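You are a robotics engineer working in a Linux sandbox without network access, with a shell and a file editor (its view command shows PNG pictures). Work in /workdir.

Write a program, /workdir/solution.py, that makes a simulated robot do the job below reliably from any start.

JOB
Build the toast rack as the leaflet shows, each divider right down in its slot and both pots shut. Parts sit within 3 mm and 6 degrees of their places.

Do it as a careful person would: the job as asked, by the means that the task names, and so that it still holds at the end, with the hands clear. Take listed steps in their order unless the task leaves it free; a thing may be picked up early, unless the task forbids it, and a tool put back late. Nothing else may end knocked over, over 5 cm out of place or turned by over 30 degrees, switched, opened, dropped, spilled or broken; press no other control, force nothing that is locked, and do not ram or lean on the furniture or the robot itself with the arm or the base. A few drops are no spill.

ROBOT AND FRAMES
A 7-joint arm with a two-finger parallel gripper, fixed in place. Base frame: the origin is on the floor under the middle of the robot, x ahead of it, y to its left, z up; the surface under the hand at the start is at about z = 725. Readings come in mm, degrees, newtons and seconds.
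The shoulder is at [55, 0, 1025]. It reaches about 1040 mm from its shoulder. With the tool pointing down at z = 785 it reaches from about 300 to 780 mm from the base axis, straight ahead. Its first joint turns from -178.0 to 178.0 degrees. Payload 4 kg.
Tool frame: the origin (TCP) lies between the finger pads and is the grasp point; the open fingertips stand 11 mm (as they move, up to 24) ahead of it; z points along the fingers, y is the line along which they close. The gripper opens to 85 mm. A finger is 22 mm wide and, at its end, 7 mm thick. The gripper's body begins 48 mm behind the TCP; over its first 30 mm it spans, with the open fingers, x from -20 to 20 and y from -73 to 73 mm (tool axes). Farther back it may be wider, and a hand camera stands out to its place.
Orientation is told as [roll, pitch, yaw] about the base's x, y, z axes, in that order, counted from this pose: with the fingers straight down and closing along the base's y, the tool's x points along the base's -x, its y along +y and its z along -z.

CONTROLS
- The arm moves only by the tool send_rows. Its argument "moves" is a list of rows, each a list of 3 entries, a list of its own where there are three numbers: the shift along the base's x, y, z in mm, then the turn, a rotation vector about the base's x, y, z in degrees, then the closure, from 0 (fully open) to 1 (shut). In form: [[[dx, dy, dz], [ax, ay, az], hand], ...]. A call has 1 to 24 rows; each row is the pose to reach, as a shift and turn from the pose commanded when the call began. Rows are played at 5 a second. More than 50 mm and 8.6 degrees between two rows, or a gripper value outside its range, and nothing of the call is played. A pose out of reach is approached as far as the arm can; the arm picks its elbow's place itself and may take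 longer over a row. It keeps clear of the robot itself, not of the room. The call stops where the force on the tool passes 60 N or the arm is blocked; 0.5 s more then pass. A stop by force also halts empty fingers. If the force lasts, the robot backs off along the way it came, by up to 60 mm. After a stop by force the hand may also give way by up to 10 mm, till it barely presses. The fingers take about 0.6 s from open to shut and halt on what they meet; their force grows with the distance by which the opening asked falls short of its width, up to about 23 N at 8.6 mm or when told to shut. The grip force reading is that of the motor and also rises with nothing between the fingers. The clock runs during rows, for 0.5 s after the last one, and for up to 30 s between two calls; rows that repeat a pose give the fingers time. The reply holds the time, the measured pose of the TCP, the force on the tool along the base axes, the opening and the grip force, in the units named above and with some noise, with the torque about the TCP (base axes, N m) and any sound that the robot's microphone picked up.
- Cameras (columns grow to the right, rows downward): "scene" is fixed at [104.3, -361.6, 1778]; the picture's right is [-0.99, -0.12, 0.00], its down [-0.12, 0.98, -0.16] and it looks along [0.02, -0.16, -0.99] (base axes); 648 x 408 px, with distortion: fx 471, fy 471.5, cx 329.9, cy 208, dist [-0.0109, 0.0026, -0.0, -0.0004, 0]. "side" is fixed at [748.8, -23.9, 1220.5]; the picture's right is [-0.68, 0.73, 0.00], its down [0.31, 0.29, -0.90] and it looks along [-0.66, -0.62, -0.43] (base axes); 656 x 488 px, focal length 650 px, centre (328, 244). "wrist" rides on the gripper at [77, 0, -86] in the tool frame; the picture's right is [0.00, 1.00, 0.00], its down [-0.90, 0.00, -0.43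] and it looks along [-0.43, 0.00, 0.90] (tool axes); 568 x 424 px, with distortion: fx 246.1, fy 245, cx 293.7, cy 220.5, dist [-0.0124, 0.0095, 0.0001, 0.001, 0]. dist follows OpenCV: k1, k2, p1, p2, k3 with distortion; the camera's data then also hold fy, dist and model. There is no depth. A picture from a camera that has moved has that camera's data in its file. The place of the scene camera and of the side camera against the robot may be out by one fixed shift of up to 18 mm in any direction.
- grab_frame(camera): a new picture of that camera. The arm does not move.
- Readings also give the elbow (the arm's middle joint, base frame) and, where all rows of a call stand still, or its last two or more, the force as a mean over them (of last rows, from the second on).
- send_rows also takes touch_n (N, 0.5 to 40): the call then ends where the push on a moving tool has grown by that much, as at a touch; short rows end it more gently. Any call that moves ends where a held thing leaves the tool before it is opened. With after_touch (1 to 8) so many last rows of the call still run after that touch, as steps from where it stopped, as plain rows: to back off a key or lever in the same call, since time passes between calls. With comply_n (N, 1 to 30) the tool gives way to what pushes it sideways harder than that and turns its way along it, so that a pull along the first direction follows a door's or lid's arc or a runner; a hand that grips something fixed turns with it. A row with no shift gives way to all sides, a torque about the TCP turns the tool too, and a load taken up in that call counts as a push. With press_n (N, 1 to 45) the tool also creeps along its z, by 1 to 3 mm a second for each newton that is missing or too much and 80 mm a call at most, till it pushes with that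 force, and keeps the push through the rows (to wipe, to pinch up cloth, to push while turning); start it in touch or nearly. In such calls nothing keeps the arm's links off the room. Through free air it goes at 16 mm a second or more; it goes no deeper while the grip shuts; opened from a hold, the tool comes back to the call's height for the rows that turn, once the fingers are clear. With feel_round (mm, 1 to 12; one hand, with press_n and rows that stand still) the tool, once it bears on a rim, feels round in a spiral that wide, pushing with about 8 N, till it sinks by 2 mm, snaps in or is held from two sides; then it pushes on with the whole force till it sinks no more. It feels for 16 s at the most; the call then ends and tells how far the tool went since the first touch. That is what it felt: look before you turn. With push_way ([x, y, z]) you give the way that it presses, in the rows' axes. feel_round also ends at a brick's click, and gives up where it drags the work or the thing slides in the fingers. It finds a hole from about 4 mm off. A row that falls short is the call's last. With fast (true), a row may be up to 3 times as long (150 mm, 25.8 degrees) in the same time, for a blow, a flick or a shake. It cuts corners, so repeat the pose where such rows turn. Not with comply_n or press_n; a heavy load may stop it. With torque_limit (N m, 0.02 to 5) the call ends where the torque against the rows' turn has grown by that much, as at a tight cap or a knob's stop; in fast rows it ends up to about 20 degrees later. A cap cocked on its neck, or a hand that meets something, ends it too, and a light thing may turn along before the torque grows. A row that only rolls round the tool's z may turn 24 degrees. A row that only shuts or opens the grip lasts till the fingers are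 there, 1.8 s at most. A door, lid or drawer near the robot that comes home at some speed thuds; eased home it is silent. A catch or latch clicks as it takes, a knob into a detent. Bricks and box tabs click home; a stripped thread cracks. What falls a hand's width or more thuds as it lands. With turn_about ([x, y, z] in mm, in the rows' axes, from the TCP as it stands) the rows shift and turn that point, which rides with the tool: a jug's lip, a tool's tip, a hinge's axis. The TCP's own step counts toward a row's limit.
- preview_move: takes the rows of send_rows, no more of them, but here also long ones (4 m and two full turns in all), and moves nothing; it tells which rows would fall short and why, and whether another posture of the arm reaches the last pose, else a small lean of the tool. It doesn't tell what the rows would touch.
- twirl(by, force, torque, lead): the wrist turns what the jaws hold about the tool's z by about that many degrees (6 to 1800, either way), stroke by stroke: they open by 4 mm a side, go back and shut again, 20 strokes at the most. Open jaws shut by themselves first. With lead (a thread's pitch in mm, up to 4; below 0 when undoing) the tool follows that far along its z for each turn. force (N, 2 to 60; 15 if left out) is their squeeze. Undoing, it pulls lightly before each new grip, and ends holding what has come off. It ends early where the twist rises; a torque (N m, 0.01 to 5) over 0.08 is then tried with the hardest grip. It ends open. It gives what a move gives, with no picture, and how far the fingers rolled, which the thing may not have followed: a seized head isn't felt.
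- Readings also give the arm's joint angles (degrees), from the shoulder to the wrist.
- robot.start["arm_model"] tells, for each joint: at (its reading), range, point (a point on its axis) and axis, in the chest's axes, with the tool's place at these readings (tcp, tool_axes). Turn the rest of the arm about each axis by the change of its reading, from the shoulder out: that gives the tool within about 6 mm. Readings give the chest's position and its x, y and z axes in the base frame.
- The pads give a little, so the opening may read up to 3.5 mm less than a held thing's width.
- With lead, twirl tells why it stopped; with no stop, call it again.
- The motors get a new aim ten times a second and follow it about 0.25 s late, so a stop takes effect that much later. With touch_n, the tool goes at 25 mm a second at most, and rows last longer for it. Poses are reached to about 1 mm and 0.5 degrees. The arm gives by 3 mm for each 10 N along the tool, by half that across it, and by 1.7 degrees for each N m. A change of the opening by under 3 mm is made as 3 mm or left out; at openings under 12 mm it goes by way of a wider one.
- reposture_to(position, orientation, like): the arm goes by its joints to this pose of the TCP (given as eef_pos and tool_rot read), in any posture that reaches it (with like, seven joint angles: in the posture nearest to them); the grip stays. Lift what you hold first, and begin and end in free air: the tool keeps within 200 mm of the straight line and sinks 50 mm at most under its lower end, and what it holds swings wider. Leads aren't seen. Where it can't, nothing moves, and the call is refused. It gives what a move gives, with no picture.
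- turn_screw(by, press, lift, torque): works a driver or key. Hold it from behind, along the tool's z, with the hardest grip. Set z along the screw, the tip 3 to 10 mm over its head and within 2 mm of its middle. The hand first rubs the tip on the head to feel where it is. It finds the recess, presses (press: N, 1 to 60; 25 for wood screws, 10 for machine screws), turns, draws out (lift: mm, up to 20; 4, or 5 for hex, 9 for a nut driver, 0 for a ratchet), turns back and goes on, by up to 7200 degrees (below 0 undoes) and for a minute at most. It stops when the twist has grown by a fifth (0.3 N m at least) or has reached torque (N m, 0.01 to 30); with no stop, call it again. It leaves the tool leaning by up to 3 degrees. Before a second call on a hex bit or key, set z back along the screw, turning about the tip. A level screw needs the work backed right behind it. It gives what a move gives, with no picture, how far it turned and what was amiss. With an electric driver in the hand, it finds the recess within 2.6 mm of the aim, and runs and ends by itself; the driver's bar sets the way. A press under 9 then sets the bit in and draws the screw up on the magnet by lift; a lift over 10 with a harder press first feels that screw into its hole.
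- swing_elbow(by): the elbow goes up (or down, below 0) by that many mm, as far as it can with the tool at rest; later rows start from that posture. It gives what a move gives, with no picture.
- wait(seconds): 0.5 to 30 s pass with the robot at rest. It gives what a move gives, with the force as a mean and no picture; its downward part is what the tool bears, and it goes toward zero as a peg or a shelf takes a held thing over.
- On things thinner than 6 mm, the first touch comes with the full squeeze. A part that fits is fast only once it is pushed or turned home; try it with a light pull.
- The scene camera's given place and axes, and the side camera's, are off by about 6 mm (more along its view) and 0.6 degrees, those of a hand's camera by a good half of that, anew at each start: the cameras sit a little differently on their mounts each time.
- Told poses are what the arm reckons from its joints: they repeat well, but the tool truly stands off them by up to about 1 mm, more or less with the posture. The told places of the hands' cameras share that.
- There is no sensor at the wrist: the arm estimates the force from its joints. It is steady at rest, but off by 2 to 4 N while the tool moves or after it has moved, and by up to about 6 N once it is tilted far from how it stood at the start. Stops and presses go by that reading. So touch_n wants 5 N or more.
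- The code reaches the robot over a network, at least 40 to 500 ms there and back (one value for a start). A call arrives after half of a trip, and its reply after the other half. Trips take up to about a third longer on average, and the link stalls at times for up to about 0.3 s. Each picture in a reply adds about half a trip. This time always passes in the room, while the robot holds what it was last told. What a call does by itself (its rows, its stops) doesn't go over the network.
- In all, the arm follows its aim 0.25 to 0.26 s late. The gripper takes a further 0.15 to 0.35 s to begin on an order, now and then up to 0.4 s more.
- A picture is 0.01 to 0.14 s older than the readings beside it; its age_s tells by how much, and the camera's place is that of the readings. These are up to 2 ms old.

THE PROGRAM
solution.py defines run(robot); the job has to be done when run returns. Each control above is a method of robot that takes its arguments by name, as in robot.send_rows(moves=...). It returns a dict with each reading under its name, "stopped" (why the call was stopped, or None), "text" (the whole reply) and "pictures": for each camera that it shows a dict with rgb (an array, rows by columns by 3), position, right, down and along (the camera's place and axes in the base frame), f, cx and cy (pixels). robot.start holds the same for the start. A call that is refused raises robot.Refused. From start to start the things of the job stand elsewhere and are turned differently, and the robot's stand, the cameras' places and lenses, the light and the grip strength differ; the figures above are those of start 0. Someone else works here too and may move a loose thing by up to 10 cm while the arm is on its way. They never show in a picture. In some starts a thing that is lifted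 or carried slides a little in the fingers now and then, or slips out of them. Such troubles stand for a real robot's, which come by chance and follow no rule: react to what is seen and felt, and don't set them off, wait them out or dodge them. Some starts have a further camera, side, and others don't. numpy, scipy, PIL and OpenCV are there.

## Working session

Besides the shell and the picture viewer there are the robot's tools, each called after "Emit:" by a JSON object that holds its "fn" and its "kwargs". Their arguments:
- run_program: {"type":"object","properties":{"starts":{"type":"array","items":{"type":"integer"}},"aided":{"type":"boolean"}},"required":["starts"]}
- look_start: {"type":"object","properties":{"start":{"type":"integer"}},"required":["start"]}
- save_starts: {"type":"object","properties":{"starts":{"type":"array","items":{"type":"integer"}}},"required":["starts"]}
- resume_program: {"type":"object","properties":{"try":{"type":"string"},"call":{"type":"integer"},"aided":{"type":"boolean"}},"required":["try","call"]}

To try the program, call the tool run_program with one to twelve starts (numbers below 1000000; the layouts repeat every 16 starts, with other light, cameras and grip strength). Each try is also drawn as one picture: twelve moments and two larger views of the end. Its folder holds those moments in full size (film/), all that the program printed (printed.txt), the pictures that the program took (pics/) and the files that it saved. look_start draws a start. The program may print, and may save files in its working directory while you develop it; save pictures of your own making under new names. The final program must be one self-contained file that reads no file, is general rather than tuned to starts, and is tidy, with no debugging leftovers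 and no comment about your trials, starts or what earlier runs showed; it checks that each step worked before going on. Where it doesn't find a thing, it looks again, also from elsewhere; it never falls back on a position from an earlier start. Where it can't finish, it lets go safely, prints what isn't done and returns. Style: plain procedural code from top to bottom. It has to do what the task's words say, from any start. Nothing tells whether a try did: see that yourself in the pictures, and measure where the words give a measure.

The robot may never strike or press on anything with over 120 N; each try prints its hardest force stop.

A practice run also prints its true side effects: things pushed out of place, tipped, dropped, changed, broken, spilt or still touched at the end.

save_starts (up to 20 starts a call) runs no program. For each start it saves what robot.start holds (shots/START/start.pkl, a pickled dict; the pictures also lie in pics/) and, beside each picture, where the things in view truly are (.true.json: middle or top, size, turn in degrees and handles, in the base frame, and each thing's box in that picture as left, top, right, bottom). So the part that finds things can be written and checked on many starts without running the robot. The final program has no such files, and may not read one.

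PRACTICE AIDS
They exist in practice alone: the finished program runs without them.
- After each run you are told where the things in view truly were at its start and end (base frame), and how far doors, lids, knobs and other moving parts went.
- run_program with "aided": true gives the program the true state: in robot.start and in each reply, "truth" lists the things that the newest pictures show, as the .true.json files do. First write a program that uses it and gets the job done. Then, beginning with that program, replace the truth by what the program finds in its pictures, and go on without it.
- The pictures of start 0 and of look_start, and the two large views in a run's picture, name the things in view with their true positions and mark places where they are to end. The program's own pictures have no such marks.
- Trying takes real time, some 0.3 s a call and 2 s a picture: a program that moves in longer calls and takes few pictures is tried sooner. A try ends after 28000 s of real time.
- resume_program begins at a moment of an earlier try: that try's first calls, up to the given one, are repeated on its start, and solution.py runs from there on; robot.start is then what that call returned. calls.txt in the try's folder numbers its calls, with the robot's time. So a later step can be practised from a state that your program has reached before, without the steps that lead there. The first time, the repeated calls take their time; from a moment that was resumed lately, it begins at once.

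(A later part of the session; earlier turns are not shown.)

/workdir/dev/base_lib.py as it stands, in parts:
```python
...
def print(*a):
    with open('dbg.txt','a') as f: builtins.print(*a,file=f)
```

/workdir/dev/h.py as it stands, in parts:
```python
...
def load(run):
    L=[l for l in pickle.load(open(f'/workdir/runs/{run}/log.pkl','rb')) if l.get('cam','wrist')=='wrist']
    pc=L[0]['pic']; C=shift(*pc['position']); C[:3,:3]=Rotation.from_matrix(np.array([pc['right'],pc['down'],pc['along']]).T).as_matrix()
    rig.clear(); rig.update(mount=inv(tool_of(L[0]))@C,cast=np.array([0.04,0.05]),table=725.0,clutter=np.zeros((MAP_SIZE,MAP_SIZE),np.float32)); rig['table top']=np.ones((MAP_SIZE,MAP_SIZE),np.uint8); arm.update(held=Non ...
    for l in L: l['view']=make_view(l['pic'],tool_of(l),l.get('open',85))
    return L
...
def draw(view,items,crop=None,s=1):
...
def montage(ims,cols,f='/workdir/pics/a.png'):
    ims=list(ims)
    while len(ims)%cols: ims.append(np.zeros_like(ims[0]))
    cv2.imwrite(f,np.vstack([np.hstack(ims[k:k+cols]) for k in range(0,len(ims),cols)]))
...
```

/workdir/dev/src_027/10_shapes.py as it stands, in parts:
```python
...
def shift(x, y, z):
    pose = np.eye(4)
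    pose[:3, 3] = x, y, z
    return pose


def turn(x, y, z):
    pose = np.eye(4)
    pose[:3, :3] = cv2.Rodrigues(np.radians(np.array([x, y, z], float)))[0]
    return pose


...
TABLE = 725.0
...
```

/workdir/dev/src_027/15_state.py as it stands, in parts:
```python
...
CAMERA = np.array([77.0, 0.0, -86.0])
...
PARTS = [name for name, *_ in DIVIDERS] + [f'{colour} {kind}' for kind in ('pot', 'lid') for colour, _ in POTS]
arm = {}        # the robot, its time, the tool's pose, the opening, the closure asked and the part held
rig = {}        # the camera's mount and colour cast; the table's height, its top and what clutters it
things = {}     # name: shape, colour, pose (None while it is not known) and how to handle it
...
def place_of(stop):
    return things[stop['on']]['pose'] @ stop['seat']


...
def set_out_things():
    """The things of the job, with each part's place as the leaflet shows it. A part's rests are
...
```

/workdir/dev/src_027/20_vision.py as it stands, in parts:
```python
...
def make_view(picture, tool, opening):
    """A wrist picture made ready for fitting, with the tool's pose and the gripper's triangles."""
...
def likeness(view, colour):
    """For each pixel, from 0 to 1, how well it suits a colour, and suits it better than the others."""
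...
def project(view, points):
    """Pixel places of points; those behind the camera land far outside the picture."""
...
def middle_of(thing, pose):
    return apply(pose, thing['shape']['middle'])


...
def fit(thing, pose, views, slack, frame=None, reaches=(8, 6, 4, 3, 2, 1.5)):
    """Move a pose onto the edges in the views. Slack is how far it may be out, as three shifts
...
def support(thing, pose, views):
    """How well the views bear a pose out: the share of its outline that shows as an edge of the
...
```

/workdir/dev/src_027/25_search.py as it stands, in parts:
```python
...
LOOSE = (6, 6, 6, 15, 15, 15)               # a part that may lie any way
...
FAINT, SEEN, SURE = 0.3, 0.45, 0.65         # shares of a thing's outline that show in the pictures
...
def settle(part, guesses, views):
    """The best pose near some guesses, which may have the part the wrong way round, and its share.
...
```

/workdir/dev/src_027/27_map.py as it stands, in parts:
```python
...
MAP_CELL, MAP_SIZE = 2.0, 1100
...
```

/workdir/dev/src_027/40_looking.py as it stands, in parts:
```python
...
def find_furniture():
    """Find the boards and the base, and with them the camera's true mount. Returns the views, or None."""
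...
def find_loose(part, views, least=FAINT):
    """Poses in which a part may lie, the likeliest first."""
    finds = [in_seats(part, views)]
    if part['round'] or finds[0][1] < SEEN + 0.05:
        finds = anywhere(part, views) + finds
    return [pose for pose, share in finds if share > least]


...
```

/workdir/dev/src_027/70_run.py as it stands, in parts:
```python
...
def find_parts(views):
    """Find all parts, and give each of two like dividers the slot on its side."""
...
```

View /workdir/pics/a.png

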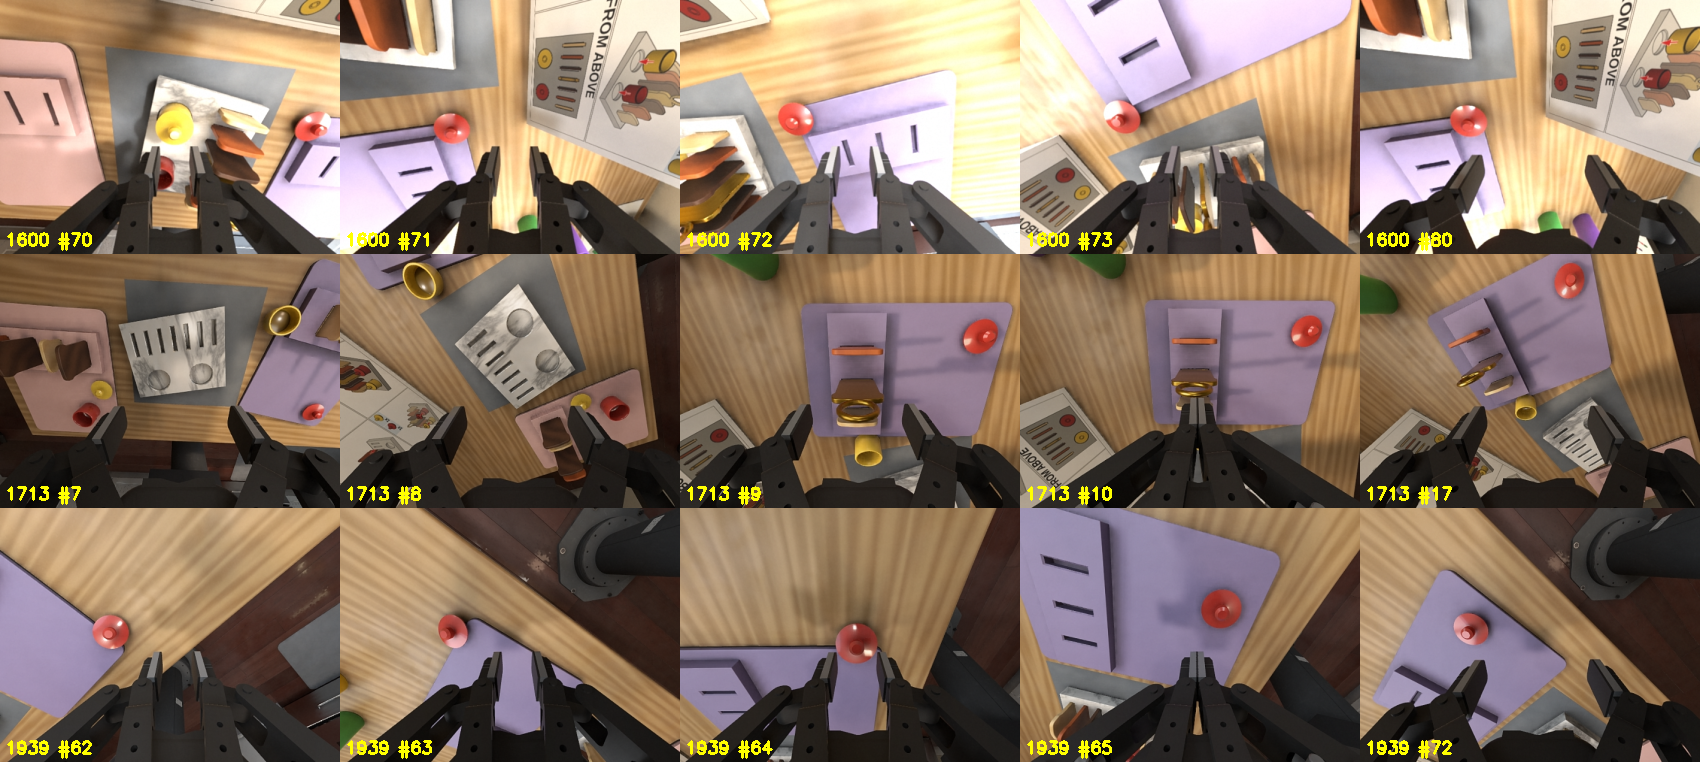

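View /workdir/pics/b.png

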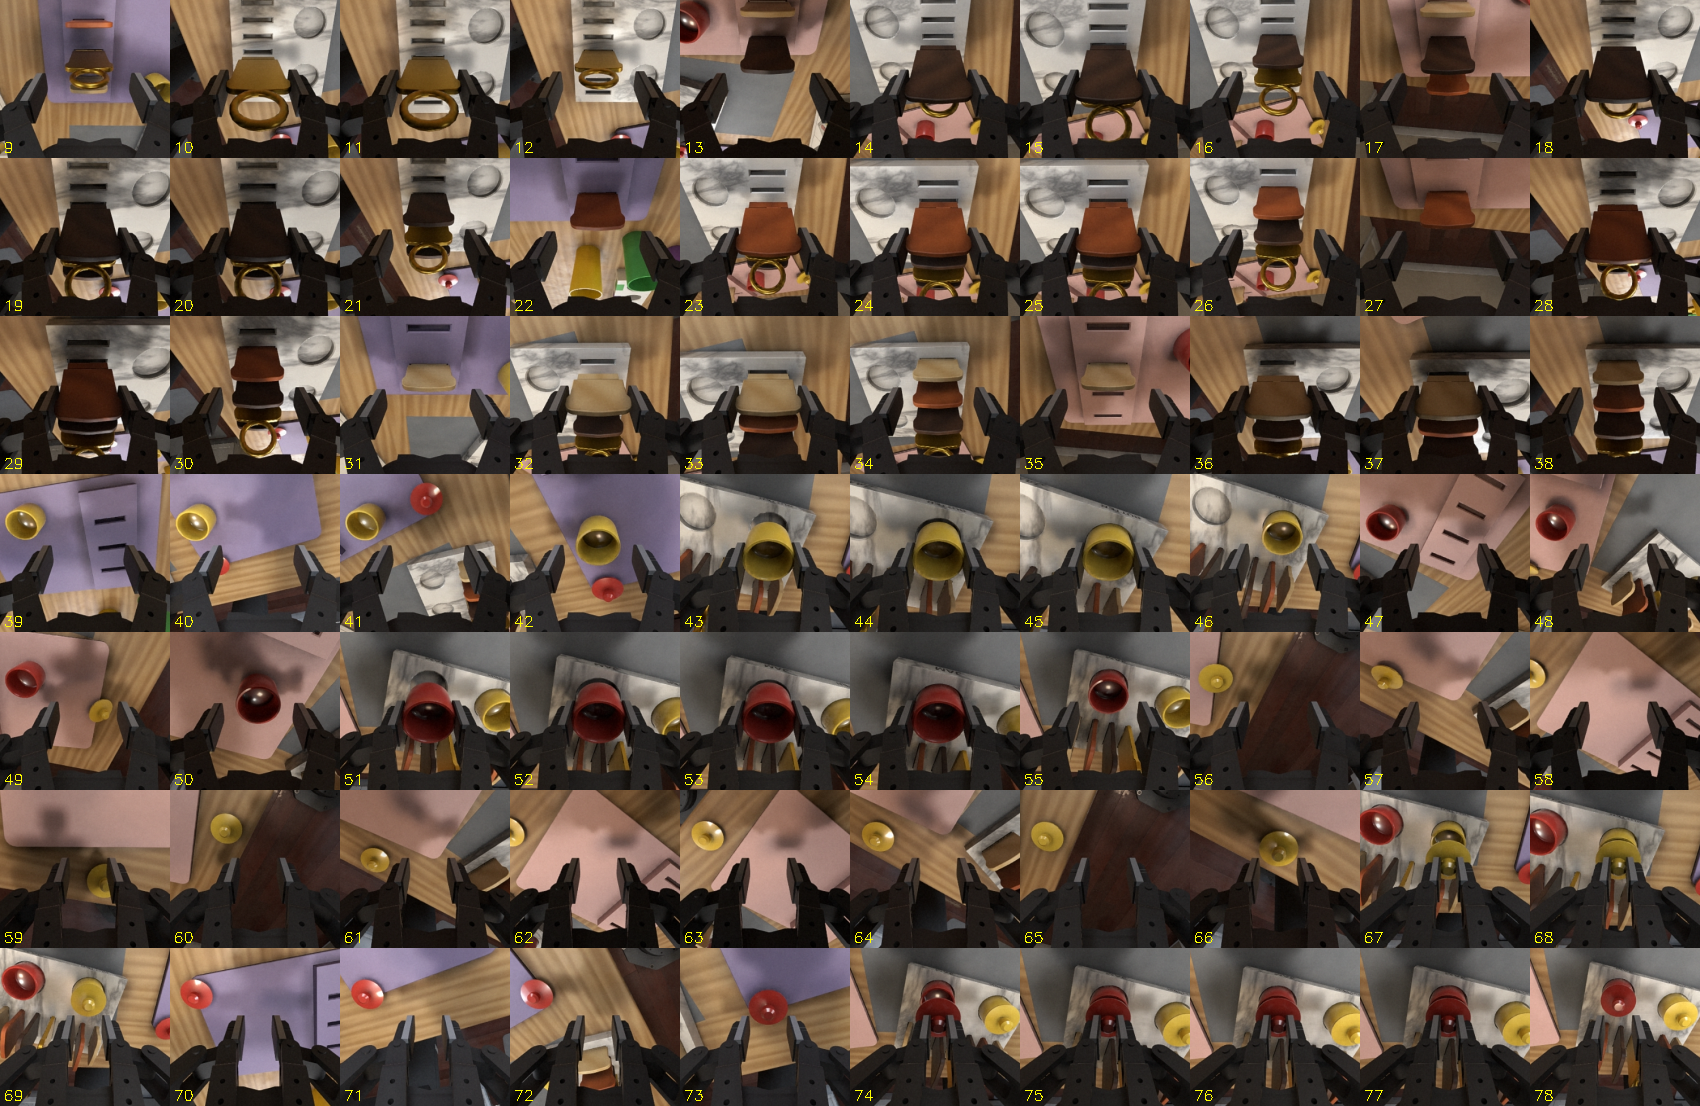

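```bash
cd /workdir/dev; export OMP_NUM_THREADS=1 OPENBLAS_NUM_THREADS=1; cat > fin.py <<'E'
# replay of a final run from its pics folder
import h,json,glob
from h import *
def pic(f):
    p=json.load(open(f)); p['rgb']=cv2.imread(f[:-4]+'png')[:,:,::-1].copy(); return p
def cam(p):
    C=shift(*p['position']); C[:3,:3]=Rotation.from_matrix(np.array([p['right'],p['down'],p['along']]).T).as_matrix(); return C
def setup(run):
    fs=sorted(glob.glob(f'/workdir/runs/{run}/pics/*_wrist.json')); P=[pic(f) for f in fs]
    sc=json.load(open(f'/workdir/runs/{run}/pics/000_scene.json'))
    M=np.eye(4); M[:3,:3]=Rotation.from_matrix(np.array([[0,1,0],[-0.9,0,-0.43],[-0.43,0,0.9]]).T).as_matrix(); M[:3,3]=CAMERA
    eye,al=np.array(sc['position']),np.array(sc['along'])
    rig.update(mount=M,cast=np.array([0.04,0.05]),table=TABLE,middle=eye+al*(TABLE-eye[2])/al[2])
    rig['table top'],rig['clutter']=np.ones((MAP_SIZE,MAP_SIZE),np.uint8),np.zeros((MAP_SIZE,MAP_SIZE)); arm.update(held=None); set_out_things()
    view=lambda k,o=85: make_view(P[k+1],cam(P[k+1])@inv(M),o)
    h.wide_views=lambda o=0:[view(k) for k in range(6)]; h.close_views=lambda *a:[view(k) for k in (6,7,8)]
    return view,find_furniture()
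E
cat > z18.py <<'E'
from fin import *
view,V=setup('027_start1600'); p=things['red lid']; p['pose']=find_loose(p,V)[0]; print(middle_of(p,p['pose']))
ims=[]
for idx,o in (((71,72,73),27),((80,81,82),85)):
    W=[view(k,o) for k in idx]; pose,s=settle(p,[p['pose']],W); print(idx,middle_of(p,pose),pose[:3,2],s,[round(support(p,pose,[w])[0],2) for w in W])
    ims+=[draw(w,[(p,pose)],(middle_of(p,pose),280),3) for w in W]
    ims+=[cv2.cvtColor(cv2.getRectSubPix(cv2.resize((likeness(w,'red')*255).astype(np.uint8),None,fx=3,fy=3),(280,280),tuple(map(float,project(w,middle_of(p,pose))*3))),cv2.COLOR_GRAY2BGR) for w in W]
montage(ims,6)
E
python z18.py
```

```text
[ 264.21 -463.2   735.82]
(71, 72, 73) [ 264.21 -463.2   735.82] [-0.03  0.28  0.96] 0.0 [np.float64(0.0), np.float64(0.0), np.float64(0.0)]
(80, 81, 82) [ 264.21 -463.2   735.82] [-0.03  0.28  0.96] 0.0 [np.float64(0.0), np.float64(0.0), np.float64(0.0)]
```

View /workdir/pics/a.png

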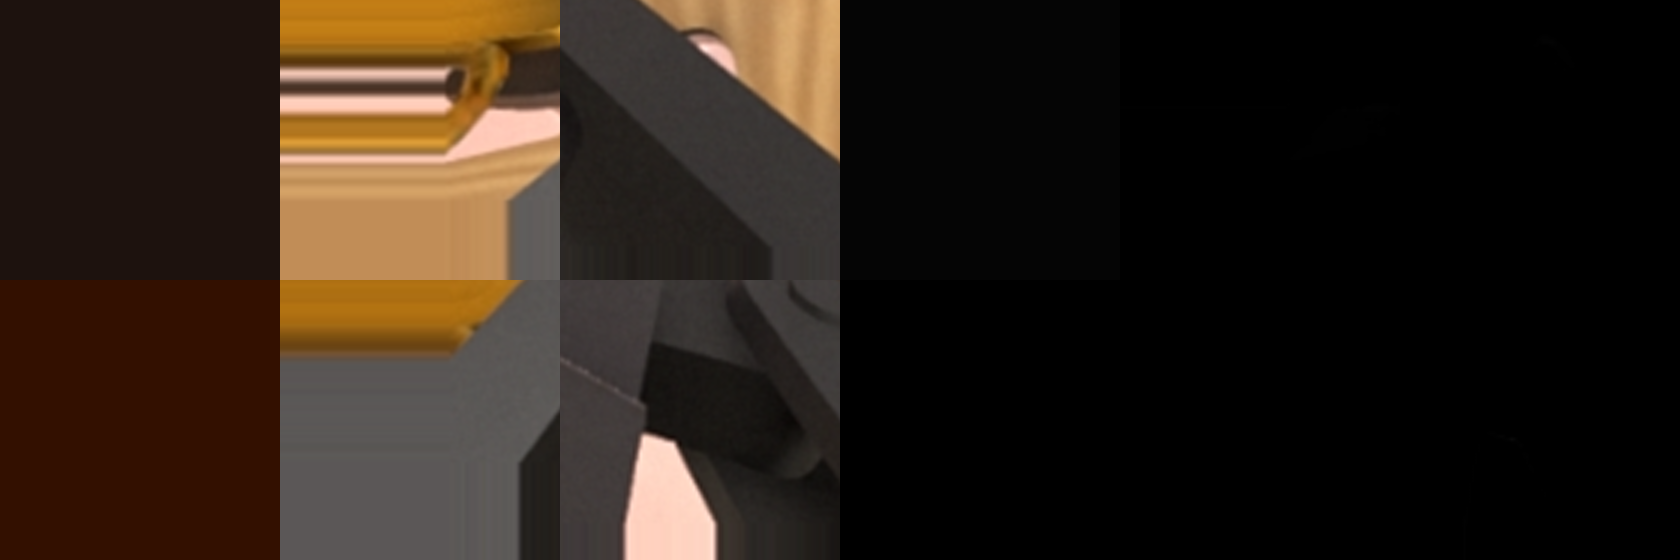

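```bash
cd /workdir/dev; export OMP_NUM_THREADS=1 OPENBLAS_NUM_THREADS=1; sed -i "s/p\['pose'\]=find_loose(p,V)\[0\];/find_parts(V);/" z18.py; sed -i "s/^ims=\[\]/ims=[]\nfor n in PARTS[:-1]: things[n]['pose']=None/" z18.py; python z18.py
```

```text
[-109.75 -670.66  740.09]
(71, 72, 73) [-114.21 -670.85  745.66] [ 0. -0.  1.] 0.7209437830653693 [np.float64(0.74), np.float64(0.66), np.float64(0.69)]
(80, 81, 82) [-114.11 -670.79  745.77] [ 0. -0.  1.] 0.7529955703598711 [np.float64(0.77), np.float64(0.68), np.float64(0.71)]
```

View /workdir/pics/a.png

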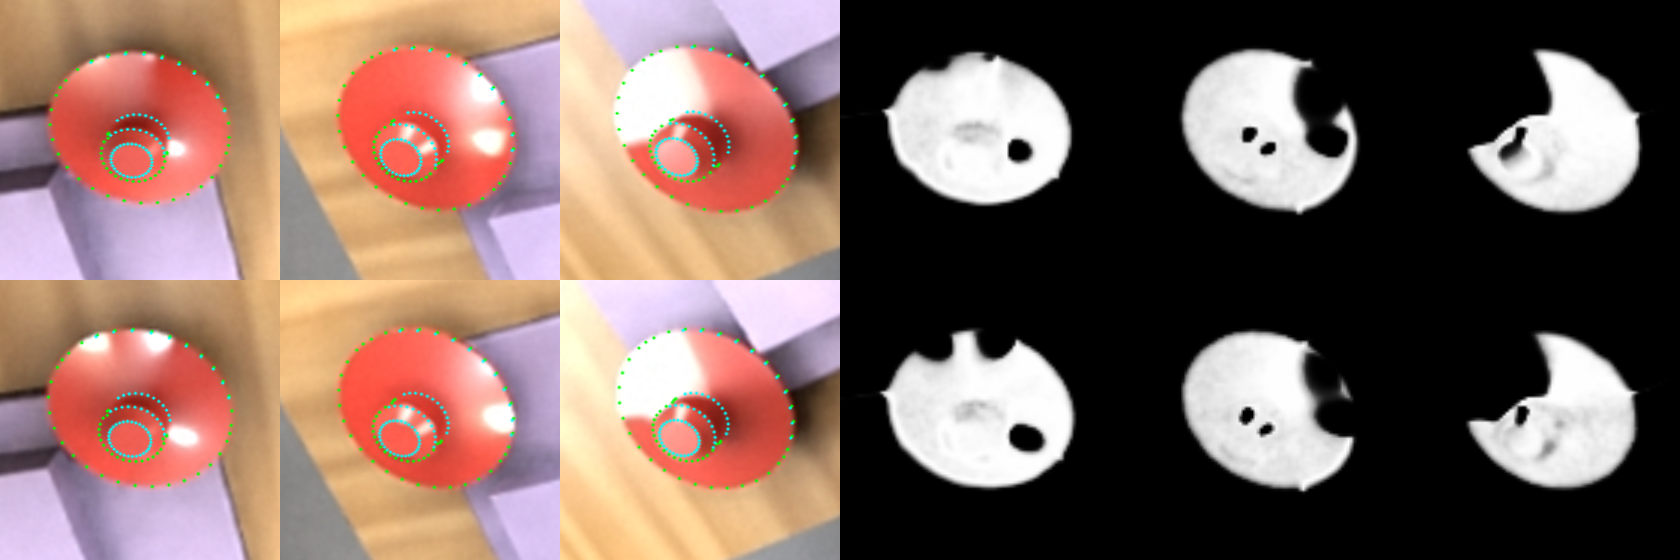

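```bash
cd /workdir/dev; export OMP_NUM_THREADS=1 OPENBLAS_NUM_THREADS=1; cat > z19.py <<'E'
from fin import *
view,V=setup('027_start1600'); p=things['red lid']; find_parts(V); p0=p['pose']; print(middle_of(p,p0),p0[:3,2])
for n in PARTS[:-1]: things[n].update(pose=place_of(things[n]['goal']),done=True)
W=[view(k,27) for k in (71,72,73)]
print('aim',[ (w['tool'][:3,3]).round() for w in W]); W2=[view(k,85) for k in (80,81,82)]; print('aim',[ (w['tool'][:3,3]).round() for w in W2])
d=np.random.default_rng(1); c=middle_of(p,p0)
for k in range(10):
    g=shift(*c+d.normal(size=3)*3*(k>0))@turn(*d.normal(size=3)*40*(k>0))@shift(*-c)@p0
    pose,s=settle(p,[g,fit(p,g,W,LOOSE,reaches=(14,12,10,8))],W); print(k,middle_of(p,pose),pose[:3,2],round(s,2))
VERB[0]=1
print(len(find_loose(p,W,SEEN)))
for k in range(62,86): print(k,view(k)['tool'][:3,3].round())
E
python z19.py; grep -n "" ../runs/027_start1600/calls.txt | sed -n 395,446p | cut -d: -f2 | tr '\n' ';'; ls ../runs/027_start1600/pics/*png | sed -n 72,86p | xargs -n1 basename | tr '\n' ' '
```

```text
[-109.75 -670.66  740.09] [-0.32 -0.44  0.84]
aim [array([-105., -737.,  856.]), array([-191., -647.,  839.]), array([ -68., -585.,  839.])]
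aim [array([-116., -740.,  857.]), array([-201., -649.,  840.]), array([ -77., -589.,  840.])]
0 [-114.2  -670.85  745.65] [ 0. -0.  1.] 0.72
1 [-114.21 -670.85  745.66] [ 0. -0.  1.] 0.72
2 [-114.2  -670.84  745.66] [ 0. -0.  1.] 0.72
3 [-114.21 -670.85  745.66] [ 0. -0.  1.] 0.72
4 [-114.21 -670.85  745.66] [ 0. -0.  1.] 0.72
5 [-110.18 -676.85  733.91] [0.07 0.15 0.99] 0.28
6 [-114.19 -670.84  745.66] [ 0. -0.  1.] 0.73
7 [-114.21 -670.85  745.66] [ 0. -0.  1.] 0.72
8 [-114.2  -670.84  745.66] [ 0. -0.  1.] 0.72
9 [-114.2  -670.83  745.66] [ 0. -0.  1.] 0.72
   search red lid [-109.52 -671.08  742.31] [-109.53 -669.36  737.56] [-0.  0.  1.] 0.31905332229201333
0
62 [ 103. -574.  816.]
63 [ 454. -496.  839.]
64 [ 316. -489.  840.]
65 [ 346. -355.  840.]
66 [ 388. -434.  798.]
67 [  88. -663.  841.]
68 [  89. -664.  817.]
69 [  89. -662.  817.]
70 [  89. -663.  850.]
71 [-105. -737.  856.]
72 [-191. -647.  839.]
73 [ -68. -585.  839.]
74 [-168. -355. 1050.]
75 [  54. -419. 1050.]
76 [ 277. -356. 1049.]
77 [ 333. -486. 1050.]
78 [  54. -559. 1050.]
79 [-226. -483. 1050.]
80 [-116. -740.  857.]
81 [-201. -649.  840.]
82 [ -77. -589.  840.]
83 [-114. -671.  797.]
84 [ 104. -573.  842.]
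85 [ 104. -574.  817.]
395 775.4 s grab_frame;396 779.6 s send_rows;397 780.7 s wait;398 780.9 s grab_frame;399 793.0 s send_rows;400 794.4 s send_rows;401 795.5 s wait;402 795.6 s grab_frame;403 800.4 s send_rows;404 801.6 s wait;405 801.7 s grab_frame;406 806.9 s send_rows;407 808.1 s wait;408 808.2 s grab_frame;409 813.1 s preview_move;410 815.1 s send_rows;411 820.0 s send_rows;412 821.3 s send_rows;413 822.4 s wait;414 822.5 s grab_frame;415 823.9 s send_rows;416 825.9 s send_rows;417 827.7 s send_rows;418 829.2 s send_rows;419 829.5 s preview_move;420 833.2 s send_rows;421 835.9 s send_rows;422 837.0 s wait;423 837.2 s grab_frame;424 840.9 s send_rows;425 843.2 s send_rows;426 844.3 s wait;427 844.4 s grab_frame;428 848.1 s send_rows;429 850.7 s send_rows;430 852.1 s send_rows;431 853.7 s send_rows;432 854.9 s wait;433 855.0 s grab_frame;434 860.8 s send_rows;435 862.0 s wait;436 862.1 s grab_frame;437 867.7 s send_rows;438 869.8 s send_rows;439 870.9 s wait;440 871.0 s grab_frame;441 876.7 s send_rows;442 878.1 s send_rows;443 879.2 s wait;444 879.4 s grab_frame;445 902.5 s send_rows;446 903.5 s send_rows;404_wrist.png 409_wrist.png 415_wrist.png 418_wrist.png 421_wrist.png 424_wrist.png 429_wrist.png 432_wrist.png 435_wrist.png 438_wrist.png 441_wrist.png 444_wrist.png 449_wrist.png 452_wrist.png 455_wrist.png 
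```

```bash
cd /workdir && cmp solution.py dev/final_027.py && echo "same as tested build" && wc -l solution.py && python -c "import ast;ast.parse(open('solution.py').read());print('parses')" && grep -nE "open\(|truth|pickle|imwrite|\.save\(" solution.py | head
```

```text
same as tested build
1626 solution.py
parses
```

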